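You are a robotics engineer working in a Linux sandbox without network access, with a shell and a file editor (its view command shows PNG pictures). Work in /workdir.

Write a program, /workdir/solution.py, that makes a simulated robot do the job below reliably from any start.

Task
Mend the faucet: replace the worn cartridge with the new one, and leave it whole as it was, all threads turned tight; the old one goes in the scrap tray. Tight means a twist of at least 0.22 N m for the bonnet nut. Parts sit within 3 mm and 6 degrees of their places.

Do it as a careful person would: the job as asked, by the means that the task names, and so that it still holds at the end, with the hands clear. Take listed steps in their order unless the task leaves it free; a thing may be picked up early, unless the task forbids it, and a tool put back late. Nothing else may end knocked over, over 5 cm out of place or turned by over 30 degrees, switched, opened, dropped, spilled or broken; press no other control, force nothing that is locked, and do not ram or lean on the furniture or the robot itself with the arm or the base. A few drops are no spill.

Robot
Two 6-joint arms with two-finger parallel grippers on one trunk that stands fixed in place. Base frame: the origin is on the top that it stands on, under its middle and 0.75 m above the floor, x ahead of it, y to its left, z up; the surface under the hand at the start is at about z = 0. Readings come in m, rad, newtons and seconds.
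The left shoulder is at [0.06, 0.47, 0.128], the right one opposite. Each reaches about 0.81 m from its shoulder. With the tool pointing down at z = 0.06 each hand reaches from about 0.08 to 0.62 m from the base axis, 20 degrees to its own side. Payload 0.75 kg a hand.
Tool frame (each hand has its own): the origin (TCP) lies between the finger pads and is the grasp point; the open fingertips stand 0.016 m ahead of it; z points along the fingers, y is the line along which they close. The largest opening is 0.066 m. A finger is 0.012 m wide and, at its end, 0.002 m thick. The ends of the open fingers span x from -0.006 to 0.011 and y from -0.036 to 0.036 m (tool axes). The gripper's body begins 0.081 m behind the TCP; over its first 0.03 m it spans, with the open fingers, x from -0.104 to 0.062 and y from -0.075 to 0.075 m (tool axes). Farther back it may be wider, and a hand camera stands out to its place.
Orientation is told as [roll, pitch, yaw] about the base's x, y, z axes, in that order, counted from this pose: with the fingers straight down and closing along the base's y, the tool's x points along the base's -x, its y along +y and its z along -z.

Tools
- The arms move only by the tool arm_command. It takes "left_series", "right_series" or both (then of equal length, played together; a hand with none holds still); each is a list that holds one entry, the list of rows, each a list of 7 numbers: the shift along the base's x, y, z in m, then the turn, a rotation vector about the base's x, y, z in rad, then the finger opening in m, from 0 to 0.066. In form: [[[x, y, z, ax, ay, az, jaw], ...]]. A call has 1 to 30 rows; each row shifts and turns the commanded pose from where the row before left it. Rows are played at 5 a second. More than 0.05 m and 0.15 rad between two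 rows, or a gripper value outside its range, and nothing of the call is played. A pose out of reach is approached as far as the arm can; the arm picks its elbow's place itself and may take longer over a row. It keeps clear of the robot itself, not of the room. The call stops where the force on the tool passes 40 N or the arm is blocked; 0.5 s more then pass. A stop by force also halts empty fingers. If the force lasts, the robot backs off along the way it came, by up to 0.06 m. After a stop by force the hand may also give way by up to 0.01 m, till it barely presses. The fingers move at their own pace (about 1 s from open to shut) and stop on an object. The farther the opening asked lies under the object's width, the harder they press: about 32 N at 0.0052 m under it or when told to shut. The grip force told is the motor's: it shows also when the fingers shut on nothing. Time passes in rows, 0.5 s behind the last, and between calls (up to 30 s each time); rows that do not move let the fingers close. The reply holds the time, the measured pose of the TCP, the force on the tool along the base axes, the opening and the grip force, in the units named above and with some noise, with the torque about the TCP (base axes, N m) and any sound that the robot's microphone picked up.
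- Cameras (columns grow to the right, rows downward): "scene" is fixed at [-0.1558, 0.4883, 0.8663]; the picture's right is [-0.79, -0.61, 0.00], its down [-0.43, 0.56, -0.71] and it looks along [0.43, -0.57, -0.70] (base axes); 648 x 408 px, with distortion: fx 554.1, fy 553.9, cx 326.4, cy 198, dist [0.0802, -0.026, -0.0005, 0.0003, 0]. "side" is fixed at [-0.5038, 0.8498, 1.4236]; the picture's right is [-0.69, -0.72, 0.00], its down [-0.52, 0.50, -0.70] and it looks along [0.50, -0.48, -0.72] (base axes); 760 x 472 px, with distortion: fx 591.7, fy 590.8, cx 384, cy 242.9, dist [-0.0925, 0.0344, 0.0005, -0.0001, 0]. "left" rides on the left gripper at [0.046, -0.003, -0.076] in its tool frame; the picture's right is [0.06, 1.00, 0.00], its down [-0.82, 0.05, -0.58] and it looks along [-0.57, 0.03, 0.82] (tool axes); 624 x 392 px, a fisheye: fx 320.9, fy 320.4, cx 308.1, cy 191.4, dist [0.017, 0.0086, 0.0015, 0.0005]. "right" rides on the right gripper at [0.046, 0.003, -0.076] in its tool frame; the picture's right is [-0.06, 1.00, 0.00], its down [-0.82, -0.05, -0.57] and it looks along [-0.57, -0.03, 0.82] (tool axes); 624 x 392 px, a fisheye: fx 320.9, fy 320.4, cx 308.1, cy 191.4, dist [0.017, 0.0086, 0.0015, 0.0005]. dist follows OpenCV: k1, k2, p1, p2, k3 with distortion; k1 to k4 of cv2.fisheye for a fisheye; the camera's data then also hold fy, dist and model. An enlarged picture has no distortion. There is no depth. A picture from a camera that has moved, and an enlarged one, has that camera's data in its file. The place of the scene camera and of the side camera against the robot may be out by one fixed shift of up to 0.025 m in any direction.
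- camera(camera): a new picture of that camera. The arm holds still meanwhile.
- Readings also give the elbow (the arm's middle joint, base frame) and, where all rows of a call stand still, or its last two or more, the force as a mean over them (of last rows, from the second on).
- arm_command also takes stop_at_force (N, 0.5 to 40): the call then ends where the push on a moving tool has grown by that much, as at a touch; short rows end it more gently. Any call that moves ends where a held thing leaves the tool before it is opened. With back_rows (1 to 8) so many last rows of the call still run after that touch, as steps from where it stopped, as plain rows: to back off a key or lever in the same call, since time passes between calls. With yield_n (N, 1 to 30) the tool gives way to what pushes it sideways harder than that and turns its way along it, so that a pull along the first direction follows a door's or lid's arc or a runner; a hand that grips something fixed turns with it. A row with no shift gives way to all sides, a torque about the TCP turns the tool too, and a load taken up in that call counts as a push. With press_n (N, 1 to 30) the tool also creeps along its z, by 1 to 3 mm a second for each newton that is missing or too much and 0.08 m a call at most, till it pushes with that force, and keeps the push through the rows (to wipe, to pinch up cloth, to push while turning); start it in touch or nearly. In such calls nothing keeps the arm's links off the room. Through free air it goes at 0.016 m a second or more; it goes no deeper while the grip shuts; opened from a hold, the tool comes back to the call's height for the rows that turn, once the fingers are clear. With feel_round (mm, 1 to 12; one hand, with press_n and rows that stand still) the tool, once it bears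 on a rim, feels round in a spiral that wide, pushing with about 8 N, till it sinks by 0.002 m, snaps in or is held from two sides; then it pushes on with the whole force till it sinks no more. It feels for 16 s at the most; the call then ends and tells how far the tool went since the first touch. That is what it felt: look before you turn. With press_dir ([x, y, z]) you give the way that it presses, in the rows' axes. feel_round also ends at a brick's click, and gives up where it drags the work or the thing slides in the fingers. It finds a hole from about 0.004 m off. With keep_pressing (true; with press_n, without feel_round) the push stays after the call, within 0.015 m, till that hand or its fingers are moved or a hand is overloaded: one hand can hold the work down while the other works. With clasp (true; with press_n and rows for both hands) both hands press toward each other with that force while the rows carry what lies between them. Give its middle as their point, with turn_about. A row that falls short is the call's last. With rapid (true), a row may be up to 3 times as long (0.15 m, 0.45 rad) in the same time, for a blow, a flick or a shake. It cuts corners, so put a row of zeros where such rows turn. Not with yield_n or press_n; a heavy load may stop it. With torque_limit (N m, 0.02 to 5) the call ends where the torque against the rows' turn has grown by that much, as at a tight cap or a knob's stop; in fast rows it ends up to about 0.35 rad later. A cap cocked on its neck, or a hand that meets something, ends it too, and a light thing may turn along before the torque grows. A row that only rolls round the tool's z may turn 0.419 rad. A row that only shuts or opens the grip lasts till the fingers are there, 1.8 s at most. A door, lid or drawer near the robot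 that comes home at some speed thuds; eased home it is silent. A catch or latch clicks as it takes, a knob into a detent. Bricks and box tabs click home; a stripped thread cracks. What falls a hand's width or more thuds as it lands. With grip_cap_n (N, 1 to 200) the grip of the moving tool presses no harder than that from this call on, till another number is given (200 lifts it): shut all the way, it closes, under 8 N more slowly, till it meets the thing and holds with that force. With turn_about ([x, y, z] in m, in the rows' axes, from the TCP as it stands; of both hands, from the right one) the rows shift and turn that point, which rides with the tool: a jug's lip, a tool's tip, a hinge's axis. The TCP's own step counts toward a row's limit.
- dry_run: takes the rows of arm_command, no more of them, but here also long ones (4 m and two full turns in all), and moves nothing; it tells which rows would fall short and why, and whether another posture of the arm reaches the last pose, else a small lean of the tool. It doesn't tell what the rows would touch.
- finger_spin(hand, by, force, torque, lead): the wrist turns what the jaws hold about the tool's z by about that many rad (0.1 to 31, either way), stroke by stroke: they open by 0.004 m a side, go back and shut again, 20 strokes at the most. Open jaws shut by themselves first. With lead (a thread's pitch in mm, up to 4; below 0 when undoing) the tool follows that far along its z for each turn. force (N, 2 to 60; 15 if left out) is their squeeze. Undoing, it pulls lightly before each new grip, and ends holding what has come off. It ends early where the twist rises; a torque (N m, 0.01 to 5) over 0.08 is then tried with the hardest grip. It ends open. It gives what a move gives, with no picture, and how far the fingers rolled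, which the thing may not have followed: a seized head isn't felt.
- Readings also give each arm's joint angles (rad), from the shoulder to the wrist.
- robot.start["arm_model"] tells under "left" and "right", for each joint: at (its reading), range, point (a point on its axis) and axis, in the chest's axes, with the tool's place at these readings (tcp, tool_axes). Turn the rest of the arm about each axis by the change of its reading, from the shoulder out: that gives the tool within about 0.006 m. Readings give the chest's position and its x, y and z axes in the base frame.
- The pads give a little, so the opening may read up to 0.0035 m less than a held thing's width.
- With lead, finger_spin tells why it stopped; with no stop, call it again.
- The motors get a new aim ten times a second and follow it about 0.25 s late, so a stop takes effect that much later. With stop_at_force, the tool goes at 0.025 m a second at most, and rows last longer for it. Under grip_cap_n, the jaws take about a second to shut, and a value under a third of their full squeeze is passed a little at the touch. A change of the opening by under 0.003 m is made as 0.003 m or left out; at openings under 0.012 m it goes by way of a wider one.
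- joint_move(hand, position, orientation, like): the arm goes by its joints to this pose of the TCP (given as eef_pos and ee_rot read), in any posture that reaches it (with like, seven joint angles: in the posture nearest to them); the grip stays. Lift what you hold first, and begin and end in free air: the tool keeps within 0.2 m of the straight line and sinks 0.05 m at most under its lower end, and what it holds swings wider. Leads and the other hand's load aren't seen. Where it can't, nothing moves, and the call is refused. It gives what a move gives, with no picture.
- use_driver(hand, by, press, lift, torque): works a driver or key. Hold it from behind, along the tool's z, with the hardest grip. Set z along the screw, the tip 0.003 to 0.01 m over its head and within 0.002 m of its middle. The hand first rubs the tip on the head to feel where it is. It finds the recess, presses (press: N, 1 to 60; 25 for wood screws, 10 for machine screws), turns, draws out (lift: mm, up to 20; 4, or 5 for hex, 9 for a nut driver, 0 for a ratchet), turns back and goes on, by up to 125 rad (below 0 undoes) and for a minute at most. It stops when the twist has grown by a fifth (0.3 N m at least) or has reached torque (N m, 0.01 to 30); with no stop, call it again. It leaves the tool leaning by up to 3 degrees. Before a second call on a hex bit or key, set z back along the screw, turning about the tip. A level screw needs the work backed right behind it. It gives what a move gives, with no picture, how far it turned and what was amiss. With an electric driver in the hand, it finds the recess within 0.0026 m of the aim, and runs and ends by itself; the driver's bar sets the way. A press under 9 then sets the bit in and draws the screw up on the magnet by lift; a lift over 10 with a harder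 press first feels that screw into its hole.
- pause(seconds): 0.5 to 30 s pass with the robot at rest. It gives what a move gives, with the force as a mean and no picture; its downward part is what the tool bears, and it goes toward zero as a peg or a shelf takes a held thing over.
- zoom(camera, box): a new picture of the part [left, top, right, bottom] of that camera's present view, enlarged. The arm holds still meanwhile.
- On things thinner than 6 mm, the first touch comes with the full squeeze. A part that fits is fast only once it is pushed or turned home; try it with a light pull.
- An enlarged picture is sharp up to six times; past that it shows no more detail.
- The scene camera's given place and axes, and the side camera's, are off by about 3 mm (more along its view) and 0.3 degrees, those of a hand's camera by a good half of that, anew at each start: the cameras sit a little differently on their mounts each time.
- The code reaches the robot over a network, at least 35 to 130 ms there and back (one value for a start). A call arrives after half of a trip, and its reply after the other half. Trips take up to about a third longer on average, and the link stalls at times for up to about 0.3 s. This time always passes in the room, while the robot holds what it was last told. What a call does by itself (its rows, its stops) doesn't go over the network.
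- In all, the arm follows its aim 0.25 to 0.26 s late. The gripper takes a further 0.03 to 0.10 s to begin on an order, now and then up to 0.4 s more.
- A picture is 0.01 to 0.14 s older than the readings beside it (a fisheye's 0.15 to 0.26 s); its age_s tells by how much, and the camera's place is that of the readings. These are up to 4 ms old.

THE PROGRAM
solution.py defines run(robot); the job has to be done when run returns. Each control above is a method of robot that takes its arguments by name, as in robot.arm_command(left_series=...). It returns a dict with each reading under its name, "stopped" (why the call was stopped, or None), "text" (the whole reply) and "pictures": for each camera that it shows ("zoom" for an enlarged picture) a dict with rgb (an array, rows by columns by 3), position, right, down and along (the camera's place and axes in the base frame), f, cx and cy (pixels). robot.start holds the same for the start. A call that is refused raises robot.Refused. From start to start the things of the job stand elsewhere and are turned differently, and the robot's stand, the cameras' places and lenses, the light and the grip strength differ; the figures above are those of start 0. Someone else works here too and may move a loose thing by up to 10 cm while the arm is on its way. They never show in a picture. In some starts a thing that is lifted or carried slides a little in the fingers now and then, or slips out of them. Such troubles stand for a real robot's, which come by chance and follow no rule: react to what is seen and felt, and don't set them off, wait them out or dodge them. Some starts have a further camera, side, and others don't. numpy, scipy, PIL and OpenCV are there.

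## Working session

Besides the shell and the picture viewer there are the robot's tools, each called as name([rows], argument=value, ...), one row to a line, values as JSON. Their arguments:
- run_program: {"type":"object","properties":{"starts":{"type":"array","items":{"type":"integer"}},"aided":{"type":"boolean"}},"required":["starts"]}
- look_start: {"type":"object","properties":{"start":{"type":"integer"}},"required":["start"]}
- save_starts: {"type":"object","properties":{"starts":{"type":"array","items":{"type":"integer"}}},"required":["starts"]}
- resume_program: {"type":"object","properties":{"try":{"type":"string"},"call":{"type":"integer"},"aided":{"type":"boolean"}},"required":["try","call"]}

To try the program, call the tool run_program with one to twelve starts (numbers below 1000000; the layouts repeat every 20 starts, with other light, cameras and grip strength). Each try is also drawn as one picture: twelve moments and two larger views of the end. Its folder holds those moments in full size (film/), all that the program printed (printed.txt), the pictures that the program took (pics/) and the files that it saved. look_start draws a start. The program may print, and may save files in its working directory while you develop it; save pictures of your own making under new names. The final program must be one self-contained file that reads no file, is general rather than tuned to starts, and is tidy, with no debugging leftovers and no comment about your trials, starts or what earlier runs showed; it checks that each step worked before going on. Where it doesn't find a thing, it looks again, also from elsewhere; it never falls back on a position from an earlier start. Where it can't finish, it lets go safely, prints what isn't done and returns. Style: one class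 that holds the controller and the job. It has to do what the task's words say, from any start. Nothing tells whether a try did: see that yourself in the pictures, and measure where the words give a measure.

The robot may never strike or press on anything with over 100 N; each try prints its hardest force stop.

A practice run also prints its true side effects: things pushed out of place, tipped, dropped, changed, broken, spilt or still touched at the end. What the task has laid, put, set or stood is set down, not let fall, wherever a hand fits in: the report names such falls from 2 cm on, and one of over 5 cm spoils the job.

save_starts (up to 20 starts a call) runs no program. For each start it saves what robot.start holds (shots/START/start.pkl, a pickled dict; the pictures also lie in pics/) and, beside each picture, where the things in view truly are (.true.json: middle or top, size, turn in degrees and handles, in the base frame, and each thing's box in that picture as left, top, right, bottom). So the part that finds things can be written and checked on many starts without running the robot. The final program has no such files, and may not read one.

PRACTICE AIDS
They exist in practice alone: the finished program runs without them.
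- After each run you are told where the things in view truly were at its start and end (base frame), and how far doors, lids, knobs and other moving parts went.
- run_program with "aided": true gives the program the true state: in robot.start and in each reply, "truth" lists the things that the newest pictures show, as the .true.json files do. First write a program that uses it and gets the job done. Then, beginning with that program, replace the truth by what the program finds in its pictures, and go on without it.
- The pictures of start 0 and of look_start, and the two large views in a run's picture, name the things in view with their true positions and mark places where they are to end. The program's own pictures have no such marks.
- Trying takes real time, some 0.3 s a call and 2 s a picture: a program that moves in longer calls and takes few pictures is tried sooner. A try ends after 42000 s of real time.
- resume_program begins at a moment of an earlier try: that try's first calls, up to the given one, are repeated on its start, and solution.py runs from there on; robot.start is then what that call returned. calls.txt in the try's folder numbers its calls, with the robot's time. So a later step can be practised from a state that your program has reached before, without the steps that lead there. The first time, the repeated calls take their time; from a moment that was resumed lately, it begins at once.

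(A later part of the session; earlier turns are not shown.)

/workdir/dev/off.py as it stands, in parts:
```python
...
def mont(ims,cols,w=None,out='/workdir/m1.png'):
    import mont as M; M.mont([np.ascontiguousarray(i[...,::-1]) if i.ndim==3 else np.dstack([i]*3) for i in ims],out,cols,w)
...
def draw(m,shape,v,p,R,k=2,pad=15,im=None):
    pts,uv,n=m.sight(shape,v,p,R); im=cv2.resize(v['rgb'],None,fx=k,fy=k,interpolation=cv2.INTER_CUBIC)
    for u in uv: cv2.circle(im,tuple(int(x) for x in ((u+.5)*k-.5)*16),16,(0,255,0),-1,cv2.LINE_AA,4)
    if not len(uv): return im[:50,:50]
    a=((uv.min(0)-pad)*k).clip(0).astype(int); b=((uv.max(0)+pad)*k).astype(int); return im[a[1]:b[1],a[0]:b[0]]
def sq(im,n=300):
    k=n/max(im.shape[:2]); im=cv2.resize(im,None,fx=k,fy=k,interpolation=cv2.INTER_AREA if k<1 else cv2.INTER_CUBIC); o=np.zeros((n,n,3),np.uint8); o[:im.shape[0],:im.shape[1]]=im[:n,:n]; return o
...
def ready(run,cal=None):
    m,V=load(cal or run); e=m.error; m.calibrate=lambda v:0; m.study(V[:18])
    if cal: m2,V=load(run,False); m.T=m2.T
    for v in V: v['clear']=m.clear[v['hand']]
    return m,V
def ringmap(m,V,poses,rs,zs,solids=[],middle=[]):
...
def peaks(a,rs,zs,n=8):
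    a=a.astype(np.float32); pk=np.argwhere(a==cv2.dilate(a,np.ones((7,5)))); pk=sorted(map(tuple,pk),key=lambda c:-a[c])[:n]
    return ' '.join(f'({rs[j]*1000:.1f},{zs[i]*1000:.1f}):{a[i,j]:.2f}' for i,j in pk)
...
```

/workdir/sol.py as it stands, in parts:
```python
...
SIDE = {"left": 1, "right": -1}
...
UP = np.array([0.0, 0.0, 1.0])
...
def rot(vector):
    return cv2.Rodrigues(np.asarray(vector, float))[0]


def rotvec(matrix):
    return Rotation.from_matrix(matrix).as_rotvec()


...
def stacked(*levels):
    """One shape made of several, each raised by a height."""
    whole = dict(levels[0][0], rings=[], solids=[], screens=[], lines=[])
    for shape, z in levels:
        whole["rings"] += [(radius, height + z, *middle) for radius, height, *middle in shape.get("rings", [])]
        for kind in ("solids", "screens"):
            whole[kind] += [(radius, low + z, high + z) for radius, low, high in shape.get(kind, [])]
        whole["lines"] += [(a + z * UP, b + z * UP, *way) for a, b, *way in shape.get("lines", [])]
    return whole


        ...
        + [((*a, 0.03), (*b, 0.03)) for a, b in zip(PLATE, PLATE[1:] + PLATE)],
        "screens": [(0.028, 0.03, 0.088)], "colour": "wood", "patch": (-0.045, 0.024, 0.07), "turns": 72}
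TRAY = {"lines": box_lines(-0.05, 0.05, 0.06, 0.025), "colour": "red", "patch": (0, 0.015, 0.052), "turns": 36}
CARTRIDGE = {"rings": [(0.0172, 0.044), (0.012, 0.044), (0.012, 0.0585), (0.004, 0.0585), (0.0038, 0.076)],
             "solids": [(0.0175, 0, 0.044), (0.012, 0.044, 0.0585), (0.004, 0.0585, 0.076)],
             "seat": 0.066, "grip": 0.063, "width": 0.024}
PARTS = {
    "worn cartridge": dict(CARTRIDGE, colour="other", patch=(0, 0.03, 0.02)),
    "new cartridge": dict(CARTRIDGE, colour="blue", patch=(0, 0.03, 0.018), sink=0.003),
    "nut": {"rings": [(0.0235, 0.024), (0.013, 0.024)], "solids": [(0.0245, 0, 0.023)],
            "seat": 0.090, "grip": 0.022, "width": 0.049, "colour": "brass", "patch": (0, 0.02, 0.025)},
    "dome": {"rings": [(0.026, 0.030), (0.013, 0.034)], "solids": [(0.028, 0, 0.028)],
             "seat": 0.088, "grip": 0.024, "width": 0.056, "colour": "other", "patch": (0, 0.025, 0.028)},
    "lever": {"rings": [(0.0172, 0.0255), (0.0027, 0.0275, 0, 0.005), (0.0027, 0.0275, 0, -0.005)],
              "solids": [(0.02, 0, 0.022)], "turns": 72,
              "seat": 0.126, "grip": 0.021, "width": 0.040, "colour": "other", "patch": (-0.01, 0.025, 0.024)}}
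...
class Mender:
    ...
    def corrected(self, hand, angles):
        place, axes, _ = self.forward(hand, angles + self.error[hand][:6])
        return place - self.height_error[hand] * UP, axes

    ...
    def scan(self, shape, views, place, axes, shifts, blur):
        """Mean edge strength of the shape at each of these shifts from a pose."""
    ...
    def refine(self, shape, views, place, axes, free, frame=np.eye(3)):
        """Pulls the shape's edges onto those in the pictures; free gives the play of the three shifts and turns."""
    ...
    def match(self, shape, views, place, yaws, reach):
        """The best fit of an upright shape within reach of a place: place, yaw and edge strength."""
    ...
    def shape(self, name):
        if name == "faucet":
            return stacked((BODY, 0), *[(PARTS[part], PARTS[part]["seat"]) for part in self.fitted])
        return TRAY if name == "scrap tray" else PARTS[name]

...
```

View /workdir/m1.png

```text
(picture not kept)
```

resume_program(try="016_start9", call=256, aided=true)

```text
start 9: the program ran to its end; ended at 413 s after 16 calls; force stops 0; side effects: worn cartridge is still touched; picture: runs/017_start9/film.png
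truly, at the start (base frame, m): spare faucet middle [0.345, -0.103, 0.05], turned -116.0 degrees; new cartridge middle [0.381, 0.093, 0.042], turned 47.0 degrees; trim dome middle [0.372, -0.116, 0.105], turned -116.0 degrees; mixer lever middle [0.348, -0.104, 0.144], turned -116.0 degrees; scrap tray top [0.329, -0.339, 0.004], turned -96.0 degrees; orange t-shirt middle [0.436, 0.403, 0.036], its own corners (two of the hem, then the upper outer ends) [[0.44, 0.324, 0.005], [0.432, 0.396, 0.005], [0.534, 0.452, 0.005], [0.359, 0.348, 0.005]], the middle of its top edge [0.459, 0.487, 0.009], 21% lying open; washing tub middle [0.445, 0.4, 0.035], turned -90.0 degrees; scrap tray middle [0.329, -0.339, 0.013], turned -96.0 degrees; faucet leaflet middle [0.579, -0.084, 0.133], turned -89.0 degrees; parts tray middle [0.362, 0.152, 0.005], turned -89.0 degrees
truly, at the end (base frame, m): spare faucet middle [0.345, -0.103, 0.05], turned -116.0 degrees; new cartridge middle [0.381, 0.093, 0.042], turned 47.0 degrees; trim dome middle [0.241, -0.23, 0.017], turned -38.0 degrees; bonnet nut middle [0.184, -0.123, 0.012], turned -164.0 degrees; mixer lever middle [0.2, -0.038, 0.018], turned -91.0 degrees; worn cartridge middle [0.373, -0.117, 0.141], turned -122.0 degrees; scrap tray top [0.329, -0.339, 0.004], turned -96.0 degrees; faucet leaflet middle [0.579, -0.084, 0.133], turned -89.0 degrees; scrap tray middle [0.329, -0.339, 0.013], turned -96.0 degrees; parts tray middle [0.362, 0.152, 0.005], turned -89.0 degrees; orange t-shirt middle [0.436, 0.403, 0.036], its own corners (two of the hem, then the upper outer ends) [[0.44, 0.324, 0.005], [0.432, 0.396, 0.005], [0.534, 0.452, 0.005], [0.359, 0.348, 0.005]], the middle of its top edge [0.459, 0.487, 0.009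], 21% lying open; washing tub middle [0.445, 0.4, 0.035], turned -90.0 degrees
```

```bash
cd /workdir; tail -17 runs/017_start9/out.txt | cut -c1-170
```

```text
256 cam right |faucet [345, -103, 50] -116 0 |new [381, 93, 42] 47 0 |dome [241, -230, 17] -38 0 |nut [184, -123, 12] -164 0 |lever [200, -38, 18] -91 0 |worn [371, -116,
257 r roll p=[ 374.4 -110.9  127.6] z=[-0.7 -0.2] yaw=81.4 F=[-3.3, -0.6, -2.2] Tz=-0.27 o=0.0216 
258 r roll p=[ 375.3 -111.6  128.6] z=[-0.6 -0.4] yaw=50.5 F=[-4.8, -5.9, -9.1] Tz=0.21 o=0.0216 
259 r roll p=[ 374.8 -111.6  131.1] z=[-1.1 -0.6] yaw=81.6 F=[-1.1, -0.2, -3.5] Tz=-0.23 o=0.0216 
260 cam scene |faucet [345, -103, 50] -116 0 |new [381, 93, 42] 47 0 |dome [241, -230, 17] -38 0 |nut [184, -123, 12] -164 0 |lever [200, -38, 18] -91 0 |worn [371, -117,
261 r roll p=[ 375.3 -111.9  132.4] z=[-0.9 -0.7] yaw=50.3 F=[4.0, 5.4, -3.3] Tz=0.18 o=0.0216 
262 r roll p=[ 374.2 -112.4  137.7] z=[-1.3 -1. ] yaw=81.4 F=[-1.7, -2.6, -4.4] Tz=-0.24 o=0.0216 
263 r roll p=[ 374.6 -112.4  139.4] z=[-1.2 -1.1] yaw=50.1 F=[-1.5, -1.0, -6.9] Tz=0.18 o=0.0216 
264 cam scene |faucet [345, -103, 50] -116 0 |new [381, 93, 42] 47 0 |dome [241, -230, 17] -38 0 |nut [184, -123, 12] -164 0 |lever [200, -38, 18] -91 0 |worn [371, -117,
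265 r roll p=[ 374.8 -112.8  142.5] z=[-1.4 -1.2] yaw=81.4 F=[-4.0, -3.9, -9.5] Tz=-0.21 o=0.0216 
266 r roll p=[ 374.3 -112.4  145.5] z=[-1.3 -1.3] yaw=50.1 F=[1.2, 3.1, -6.3] Tz=0.23 o=0.0216 
267 r roll p=[ 375.2 -113.   152.7] z=[-1.5 -1.3] yaw=82.0 F=[-8.6, -8.5, -11.0] Tz=-0.05 o=0.0216 
268 cam scene |faucet [345, -103, 50] -116 0 |new [381, 93, 42] 47 0 |dome [241, -230, 17] -38 0 |nut [184, -123, 12] -164 0 |lever [200, -38, 18] -91 0 |worn [371, -118,
269 r roll p=[ 374.7 -111.7  153.9] z=[-1.4 -1.2] yaw=49.8 F=[-3.6, -3.9, -8.4] Tz=0.14 o=0.0216 
270 r roll p=[ 376.2 -111.9  161.7] z=[-1.3 -1.1] yaw=82.5 F=[-2.9, -3.0, -3.4] Tz=-0.05 o=0.0216 
271 r roll p=[ 376.6 -111.9  164.4] z=[-1.2 -1.1] yaw=48.7 F=[-1.2, -2.5, -4.2] Tz=0.0 o=0.0216 
272 cam scene |faucet [345, -103, 50] -116 0 |new [381, 93, 42] 47 0 |dome [241, -230, 17] -38 0 |nut [184, -123, 12] -164 0 |lever [200, -38, 18] -91 0 |worn [373, -117,
```

```bash
cd /workdir; cat > dev/t9.py <<'E'
from off import *
ims=[]
D={}
for run in ('016_start0','016_start9'):
    m,V=ready(run); m.take_stock=None
    L=open(f'/workdir/runs/{run}/out.txt').read()
    import re
    he=[float(x) for x in re.findall(r"np.float64\(([-\d.e]+)\)",[l for l in L.split('\n') if '#' in l][0])[:2]]
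    m.height_error=dict(zip(SIDE,he))
    W=V[18:]
    print(run,[v['i'] for v in W])
    sets=[np.array([float(x) for x in l.split('[')[1].split(']')[0].split()])/1000 for l in L.split('\n') if '# set' in l]
    for k,name in enumerate(('lever','dome','nut')):
        vs=W[8*k+5:8*k+8]; p=sets[k].copy(); p[2]=0.0
        sh=PARTS[name]
        P,yaw,s=m.match(sh,vs,p,[0.0],.006)
        P2,R2,s=m.refine(sh,vs,P*[1,1,0],rot(yaw*UP),[.003,.003,0,0,0,.1*(name=='lever')])
        print(name,(P*1000).round(1),round(s,2),'single',[((m.refine(sh,[v],P2,R2,[.003,.003,0,0,0,.1*(name=='lever')])[0]-P2)*1000).round(1)[:2] for v in vs])
        rs=np.arange(.002,.032,.00025); zs=np.arange(-.004,.045,.0005)
        a=ringmap(m,vs,[(P2,R2)]*3,rs,zs); print('  ',peaks(a,rs,zs,7))
        if run.endswith('0'):
            for v in vs: ims.append(sq(draw(m,sh,v,P2,R2,k=4,pad=40),330))
mont(ims,3)
E
cd dev; python3 t9.py
```

```text
016_start0 [43, 45, 47, 62, 70, 90, 92, 94, 98, 100, 102, 119, 127, 148, 150, 152, 156, 158, 160, 173, 209, 228, 230, 232, 236, 238, 240, 251, 259, 261, 281, 285, 296, 299]
lever [208.4 -99.5  -0.5] 0.39 single [array([-0. ,  0.1]), array([0.1, 0.2]), array([-0.1, -0.7])]
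   (17.0,26.0):0.46 (18.8,21.5):0.20 (20.5,17.5):0.17 (14.8,36.0):0.13 (9.0,44.5):0.11 (25.5,6.5):0.11 (20.8,44.5):0.11
dome [204.6  -3.2  -0.6] 0.33 single [array([-0.2,  0.2]), array([0.2, 0.1]), array([-0.6, -1.3])]
   (26.0,30.0):0.42 (12.0,29.5):0.38 (12.3,32.5):0.37 (25.0,22.5):0.32 (25.3,26.0):0.32 (10.0,38.0):0.29 (28.0,22.0):0.28
nut [ 258.7 -232.    -2.2] 0.29 single [array([-0.9, -0. ]), array([-0.5,  0.6]), array([ 0.6, -0.6])]
   (12.0,21.5):0.51 (23.8,21.5):0.46 (27.8,12.5):0.27 (8.8,31.0):0.23 (15.5,39.0):0.20 (20.3,-3.5):0.19 (23.0,-4.0):0.18
016_start9 [43, 45, 47, 62, 70, 91, 93, 95, 99, 101, 103, 117, 127, 146, 148, 150, 154, 156, 158, 172, 209, 229, 231, 233, 237, 239, 241, 256, 267, 269, 289, 293, 307, 310]
lever [228.9 -35.3  -0.2] 0.39 single [array([0. , 0.3]), array([0.2, 0.1]), array([-0.3, -0.8])]
   (17.0,26.5):0.43 (24.3,7.0):0.13 (21.0,17.5):0.13 (20.0,40.5):0.11 (20.5,42.5):0.11 (13.8,9.0):0.11 (27.3,5.0):0.10
dome [ 245.  -226.6   -1.3] 0.36 single [array([-0.2,  0.2]), array([0.1, 0.4]), array([-0. , -0.6])]
   (11.8,28.0):0.52 (26.0,29.0):0.44 (12.5,32.0):0.41 (25.5,25.0):0.34 (25.0,20.5):0.32 (15.0,19.5):0.31 (20.3,39.5):0.29
nut [ 187.3 -120.6   -1.7] 0.34 single [array([-0.3, -0.2]), array([0.2, 0.5]), array([ 0.7, -0.6])]
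   (11.8,22.0):0.64 (23.8,22.0):0.52 (15.8,39.0):0.26 (6.3,36.0):0.23 (5.8,-3.5):0.18 (20.3,-4.0):0.17 (20.8,-1.0):0.17
```

View /workdir/m1.png

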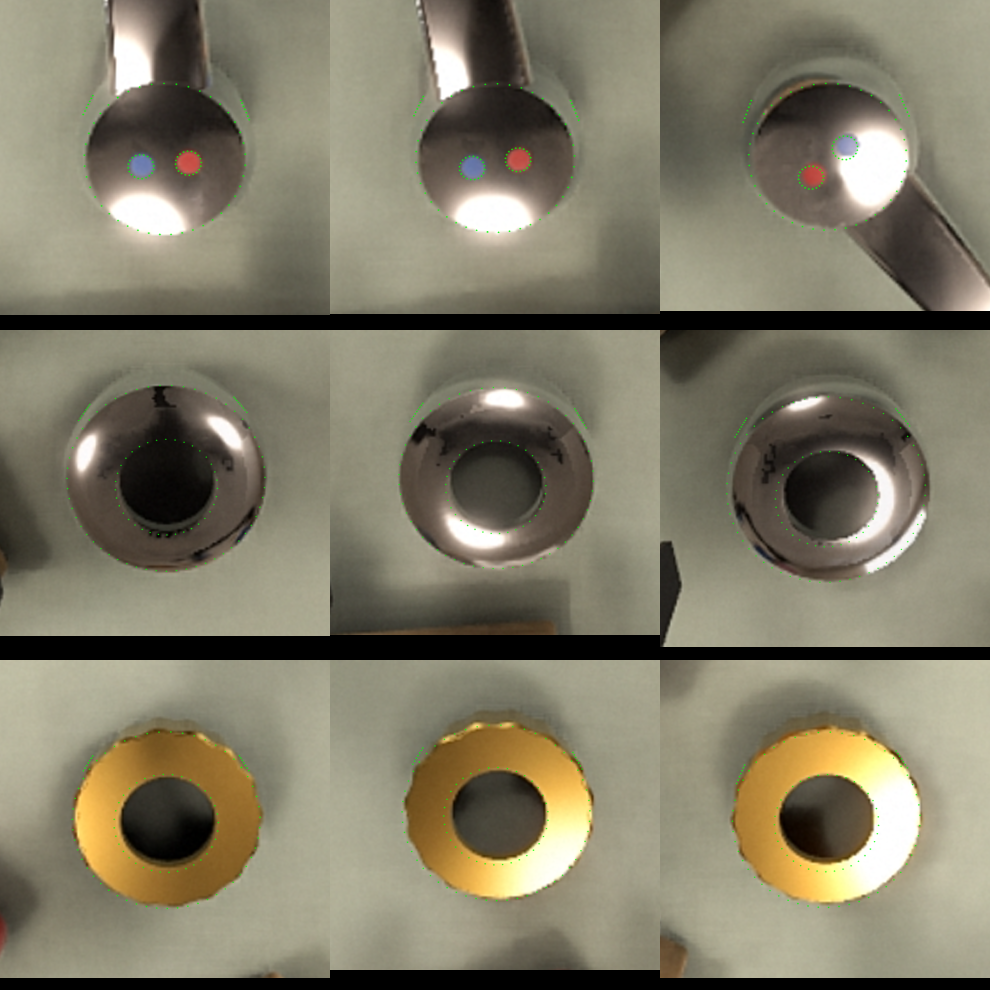

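```bash
cd /workdir; cat >> dev/off.py <<'E'
def full(run):
    import re
    m,V=ready(run); L=open(f'/workdir/runs/{run}/out.txt').read(); m.text=L
    he=[float(x) for x in re.findall(r"np.float64\(([-\d.e]+)\)",[l for l in L.split('\n') if '#' in l][0])[:2]]
    m.height_error=dict(zip(SIDE,he)); return m,V
E
cat > dev/t10.py <<'E'
from off import *
ims=[]
for run,p,yaw,pc in (('016_start0',[.3693,-.0755,0],.012,[.3071,.1447,.004]),('016_start9',[.375,-.1108,0],-.43,[.3829,.0973,.004])):
    m,V=full(run); W=V[18:]
    rs=np.arange(.002,.032,.00025); zs=np.arange(.06,.16,.0005)
    for nm,vs,fit in (('dome',W[8:11],["worn cartridge","nut","dome"]),('nut',W[16:19],["worn cartridge","nut"]),('cart',W[24:27],["worn cartridge"]),('bare',W[30:31],[])):
        m.fitted=fit; sh=m.shape('faucet')
        P,y,s=m.match(sh,vs,np.array(p),[yaw],.006); R=rot(y*UP)
        a=ringmap(m,vs,[(P,R)]*len(vs),rs,zs); print(nm,(P*1000).round(1),round(s,2),peaks(a,rs,zs,8))
        if run.endswith('0'): ims.append(sq(draw(m,dict(sh,lines=[]) if fit else dict(sh,lines=[],rings=[(.028,.088),(.018,.1)]),vs[-1],P,R,k=4,pad=25),330))
    v=W[31]; sh=PARTS['new cartridge']; P,y,s=m.match(sh,[v],np.array(pc),[0],.006); print('new',P,s)
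    if run.endswith('0'): ims.append(sq(draw(m,sh,v,P,np.eye(3),k=4,pad=25),330)); ims.append(sq(W[32]['rgb'],330))
mont(ims,3)
E
cd dev; python3 t10.py
```

```text
dome [369.3 -75.6  -0.6] 0.39 (11.3,123.0):0.48 (25.8,118.0):0.42 (25.8,115.0):0.40 (28.0,109.5):0.40 (3.5,141.5):0.39 (28.0,113.5):0.36 (10.5,127.0):0.31 (28.3,103.0):0.30
nut [369.3 -75.6  -0.7] 0.39 (11.5,123.5):0.52 (24.0,112.0):0.45 (3.5,141.5):0.39 (12.8,118.5):0.35 (25.5,107.0):0.33 (4.3,124.5):0.33 (27.0,87.5):0.30 (4.3,137.5):0.29
cart [368.8 -75.6  -0.3] 0.37 (27.0,89.0):0.43 (3.5,141.5):0.41 (18.5,103.5):0.40 (19.5,99.5):0.40 (17.5,107.5):0.38 (11.3,122.5):0.37 (21.0,97.0):0.37 (10.5,127.0):0.31
bare [370.4 -75.5   0.1] 0.33 (21.0,95.0):0.61 (19.3,93.0):0.59 (20.8,87.5):0.58 (19.0,100.5):0.51 (19.8,98.5):0.50 (27.3,84.0):0.47 (19.8,105.0):0.43 (27.0,78.5):0.41
new [0.3071 0.1447 0.002 ] 0.5049800955309909
dome [ 374.9 -111.2   -0.1] 0.38 (11.5,122.0):0.46 (26.0,114.5):0.43 (27.8,109.5):0.35 (4.5,125.0):0.33 (10.5,127.5):0.33 (25.5,110.0):0.33 (25.3,107.0):0.32 (28.0,101.0):0.31
nut [ 375.1 -111.3   -1.3] 0.39 (11.8,122.0):0.58 (24.5,110.5):0.47 (13.3,117.0):0.39 (4.3,123.5):0.38 (10.5,125.5):0.37 (26.5,105.0):0.36 (27.0,86.0):0.34 (4.5,138.5):0.30
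cart [ 374.4 -111.3    0.3] 0.38 (19.8,98.0):0.42 (18.8,102.5):0.41 (17.8,105.5):0.41 (27.0,87.5):0.39 (21.5,94.5):0.38 (4.0,137.5):0.36 (11.5,122.5):0.35 (16.5,110.5):0.32
bare [ 374.8 -114.3    0.5] 0.35 (18.0,97.0):0.55 (21.0,96.5):0.55 (18.8,94.0):0.54 (20.5,88.5):0.53 (26.8,84.0):0.49 (18.8,102.5):0.46 (25.5,74.0):0.40 (18.3,61.5):0.36
new [0.3828 0.0974 0.0014] 0.5024587629009148
```

View /workdir/m1.png

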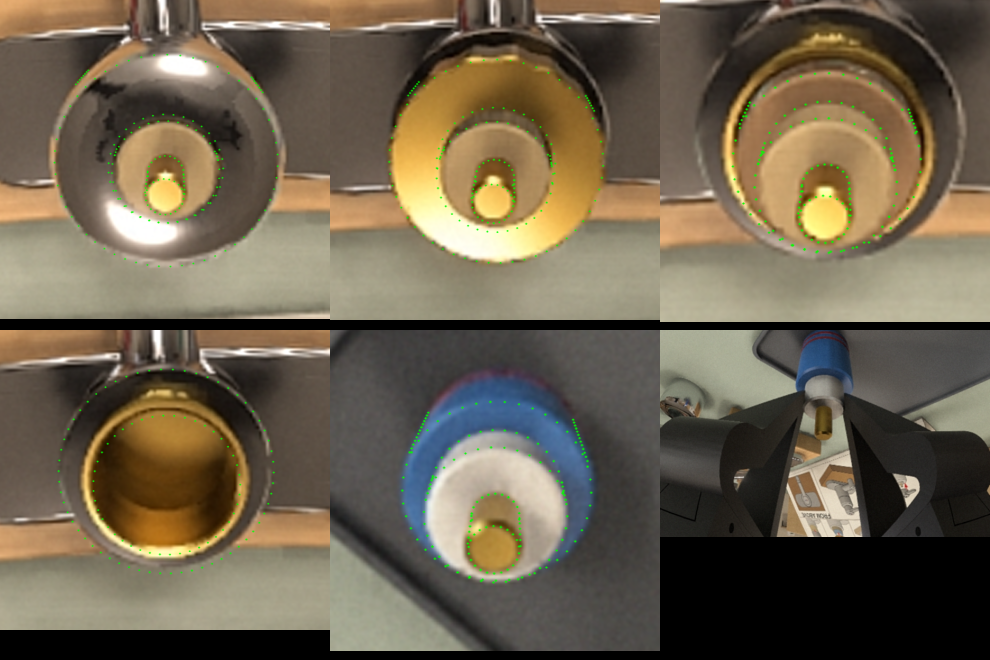

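```bash
cd /workdir; python3 - <<'E'
s=open('sol.py').read()
s=s.replace('''        "screens": [(0.028, 0.03, 0.088)], "colour"''','''        "rings": [(0.027, 0.088), (0.0207, 0.0985), (0.0184, 0.0985)],
        "screens": [(0.028, 0.03, 0.088), (0.021, 0.088, 0.098)], "colour"''')
s=s.replace('[(0.0172, 0.044), (0.012, 0.044), (0.012, 0.0585), (0.004, 0.0585), (0.0038, 0.076)]','[(0.0172, 0.043), (0.0115, 0.043), (0.0113, 0.0575), (0.004, 0.0575), (0.0037, 0.0755)]')
s=s.replace('[(0.0175, 0, 0.044), (0.012, 0.044, 0.0585), (0.004, 0.0585, 0.076)]','[(0.0175, 0, 0.043), (0.0115, 0.043, 0.0575), (0.004, 0.0575, 0.0755)]')
s=s.replace('[(0.0235, 0.024), (0.013, 0.024)], "solids": [(0.0245, 0, 0.023)]','[(0.0238, 0.022), (0.012, 0.0225)], "solids": [(0.0245, 0, 0.022)]')
s=s.replace('[(0.026, 0.030), (0.013, 0.034)]','[(0.026, 0.0298), (0.0123, 0.033)]').replace('(0.0172, 0.0255)','(0.0171, 0.026)')
open('sol.py','w').write(s)
E
cat > dev/t11.py <<'E'
from off import *
from scipy.optimize import minimize
data=[]
for run,p,yaw,pl in (('016_start0',[.3693,-.0755,0],.012,[.2084,-.0995,0]),('016_start9',[.375,-.1108,0],-.43,[.2289,-.0353,0])):
    m,V=full(run); W=V[18:]; sh=PARTS['lever']
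    P,y,s=m.match(sh,W[5:8],np.array(pl),[0.],.006); data.append((m,W[5:8],P,rot(y*UP)))
    P,y,s=m.match(m.shape('faucet'),W[0:3],np.array(p),[yaw],.006); data.append((m,W[0:3]+W[3:4],P+.126*UP,rot(y*UP)))
    vs=[v for v in V[:18]]; data.append((m,vs,P+.126*UP,rot(y*UP)))
def sc(x,blur=.7):
    sh={'lines':[((-.022,s*x[0],x[1]),(-.062,s*x[2],x[3])) for s in(1,-1)]}
    return np.mean([m.scan(sh,vs,P,R,np.zeros((1,3)),blur)[0] for m,vs,P,R in data])
best=[]
for w in np.arange(.007,.0125,.001):
  for z0 in np.arange(.016,.028,.003):
    for z1 in np.arange(.024,.039,.003):
        best.append((sc([w,z0,w,z1],1.2),w,z0,z1))
best.sort(reverse=True)
for b in best[:3]:
    r=minimize(lambda x:-sc(x/1000),np.array([b[1],b[2],b[1],b[3]])*1000,method='Nelder-Mead',options=dict(maxfev=120,xatol=.1)); print(b,r.x,r.fun)
x=r.x/1000
sh=dict(PARTS['lever'],lines=[((-.022,s*x[0],x[1]),(-.07,s*x[2],x[3]+(x[3]-x[1])*.2)) for s in(1,-1)])
ims=[]
for m,vs,P,R in data[:3]:
    for v in (vs[1:3] if len(vs)<9 else [vs[i] for i in (1,2,10,11)]): ims.append(sq(draw(m,sh,v,P,R,k=4,pad=15),300))
mont(ims,4)
E
cd dev; python3 t11.py
```

```text
(np.float64(0.38532567499376597), np.float64(0.009000000000000001), np.float64(0.024999999999999998), np.float64(0.027)) [ 9.567  23.4896  7.0075 31.8645] -0.3535828864405601
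(np.float64(0.38524448914358617), np.float64(0.009000000000000001), np.float64(0.022), np.float64(0.027)) [ 9.5451 23.7774  7.0365 31.6969] -0.3533898290777277
(np.float64(0.3836023171889112), np.float64(0.009000000000000001), np.float64(0.022), np.float64(0.03)) [ 9.5769 23.5013  6.9545 31.9554] -0.3536483753666668
```

View /workdir/m1.png

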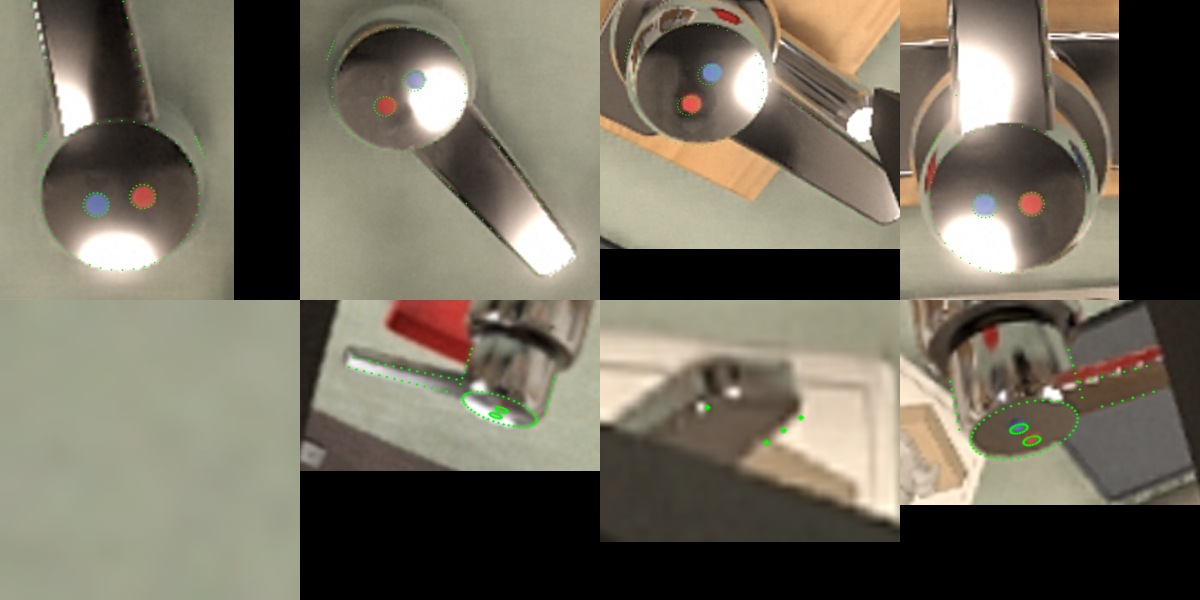

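```bash
cd /workdir; python3 - <<'E'
s=open('sol.py').read()
s=s.replace('''"solids": [(0.02, 0, 0.022)], "turns": 72,''','''"lines": [((-0.022, 0.0096 * y, 0.0235), (-0.07, 0.0065 * y, 0.0335)) for y in (1, -1)],
              "solids": [(0.02, 0, 0.018)], "screens": [(0.0171, 0.018, 0.026)], "turns": 72,''')
s=s.replace('(a + z * UP, b + z * UP, *way)','(a + z * UP, b + z * UP, *way)')
open('sol.py','w').write(s)
E
cat > dev/t12.py <<'E'
from off import *
ims=[]
for run,p,yaw,pc in (('016_start0',[.3693,-.0755,0],.012,[.3071,.1447,.002]),('016_start9',[.375,-.1108,0],-.43,[.3829,.0973,.002]),('016_start3',[.212,.0551,0],.72,None)):
    m,V=full(run); W=V[18:]
    for name,k,z in (('lever',3,.126),('dome',11,.088),('nut',19,.090),('worn cartridge',27,.066),('new cartridge',32,0))[:5 if pc else 2]:
        sh=PARTS[name]; v=W[k]; h=v['hand']; P=np.array(pc if k==32 else p)+z*UP
        if run.endswith('3') and name=='dome': P=P+[0,.0028,0]
        t,A=m.corrected(h,v['angles']); off=A.T@(P-t); inner=A.T@rot(yaw*UP)
        for v in W[k:k+2]:
            v['clear']=np.ones_like(v['clear']); t,A=m.corrected(h,v['angles'])
            Q,R,s=m.refine(sh,[v],t+A@off,A@inner,[.003,.001,.004,.02,.08,.05*(name=='lever')],A)
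            g=sh['grip']-.008
            tr=[x for n,x in v['truth'].items() if name in n]
            print(run[-1],name,'d(bottom)',((A.T@(Q-t)-off)*1000).round(1),'d(grip)',((A.T@(Q+g*R[:,2]-t)-off-g*inner[:,2])*1000).round(1),'rot',np.degrees(rotvec(A.T@R@inner.T)).round(1),round(s,2),'tilt',np.degrees(np.arccos(R[2,2])).round(1),tr[0]['tilt'] if tr else None)
        if run.endswith('0') or name=='new cartridge': ims.append(sq(draw(m,sh,v,Q,R,k=3,pad=25),330))
mont(ims,3)
E
cd dev; python3 t12.py
```

```text
0 lever d(bottom) [0.  0.2 1. ] d(grip) [-0.2  0.1  1. ] rot [-0.2  0.9 -0.2] 0.44 tilt 0.9 0
0 lever d(bottom) [-0.7 -0.1  1.2] d(grip) [-0.6 -0.1  1.2] rot [-0.3 -0.1  0.3] 0.39 tilt 0.0 0
0 dome d(bottom) [-0.4  1.1  0.4] d(grip) [-0.3  1.1  0.4] rot [-0.1 -0.3  0. ] 0.31 tilt 0.4 0
0 dome d(bottom) [0.1 1.1 1.7] d(grip) [-0.1  1.2  1.7] rot [ 0.1  0.7 -0. ] 0.34 tilt 1.0 0
0 nut d(bottom) [-0.3  0.2  0.4] d(grip) [-0.4  0.1  0.4] rot [-0.   0.5 -0. ] 0.34 tilt 0.5 0
0 nut d(bottom) [ 0.2  0.3 -2.1] d(grip) [-0.6  0.2 -2.1] rot [-0.1  3.2 -0. ] 0.2 tilt 3.4 1
0 worn cartridge d(bottom) [-0.1  0.2 -0.1] d(grip) [ 1.2  0.6 -0.1] rot [ 0.4 -1.3  0. ] 0.29 tilt 1.4 0
0 worn cartridge d(bottom) [-2.6  0.3  1.9] d(grip) [-0.2  0.1  2. ] rot [-0.2 -2.5 -0. ] 0.29 tilt 2.7 2
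0 new cartridge d(bottom) [ 0.   0.7 -0.6] d(grip) [-1.6  1.   0.2] rot [ 0.3  1.9 -0. ] 0.3 tilt 1.9 1
0 new cartridge d(bottom) [-0.7  0.7 -0.4] d(grip) [-1.9  0.9  0.2] rot [0.3 1.5 0. ] 0.31 tilt 27.0 25
9 lever d(bottom) [-0.  -0.   1.4] d(grip) [-0.3 -0.   1.4] rot [0.  1.3 0.7] 0.46 tilt 1.3 0
9 lever d(bottom) [-0.2  0.2  1.5] d(grip) [-0.4  0.2  1.5] rot [-0.2  1.   0.8] 0.43 tilt 1.0 0
9 dome d(bottom) [-0.5  0.8  1. ] d(grip) [-0.4  0.8  1. ] rot [-0.1 -0.2 -0. ] 0.33 tilt 0.2 1
9 dome d(bottom) [-1.3  0.6  1.8] d(grip) [-1.   0.7  1.8] rot [ 0.5 -1.   0. ] 0.35 tilt 1.4 0
9 nut d(bottom) [0.3 0.4 0.5] d(grip) [0.1 0.3 0.5] rot [-0.2  0.6 -0. ] 0.34 tilt 0.6 0
9 nut d(bottom) [ 1.1  0.2 -2.6] d(grip) [ 0.3  0.1 -2.6] rot [-0.3  3.5 -0. ] 0.21 tilt 5.0 0
9 worn cartridge d(bottom) [0.1 0.2 1.7] d(grip) [0.7 0.2 1.7] rot [ 0.  -0.6 -0. ] 0.32 tilt 0.6 0
9 worn cartridge d(bottom) [-1.9  0.2  2.8] d(grip) [-0.2  0.3  2.9] rot [ 0.2 -1.7  0. ] 0.33 tilt 0.8 1
9 new cartridge d(bottom) [ 0.4 -0.1 -0.2] d(grip) [-0.9  1.3  0.8] rot [1.7 1.7 0. ] 0.3 tilt 2.2 1
9 new cartridge d(bottom) [ 1.2 -0.1 -0. ] d(grip) [-1.   1.2  1.7] rot [1.7 2.9 0. ] 0.29 tilt 36.8 34
3 lever d(bottom) [-0.1  0.5  1.2] d(grip) [-0.3  0.6  1.2] rot [0.1 1.  0.1] 0.5 tilt 1.1 0
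3 lever d(bottom) [ 1.7  0.4 -2.2] d(grip) [ 1.4  0.5 -2.2] rot [ 0.2  1.3 -0.6] 0.02 tilt 1.7 136
3 dome d(bottom) [-0.2  1.   0.6] d(grip) [-0.2  1.2  0.6] rot [0.4 0.3 0. ] 0.32 tilt 0.5 0
3 dome d(bottom) [-1.1  1.4  1.6] d(grip) [-0.8  1.4  1.6] rot [ 0.1 -1.1  0. ] 0.36 tilt 2.3 2
```

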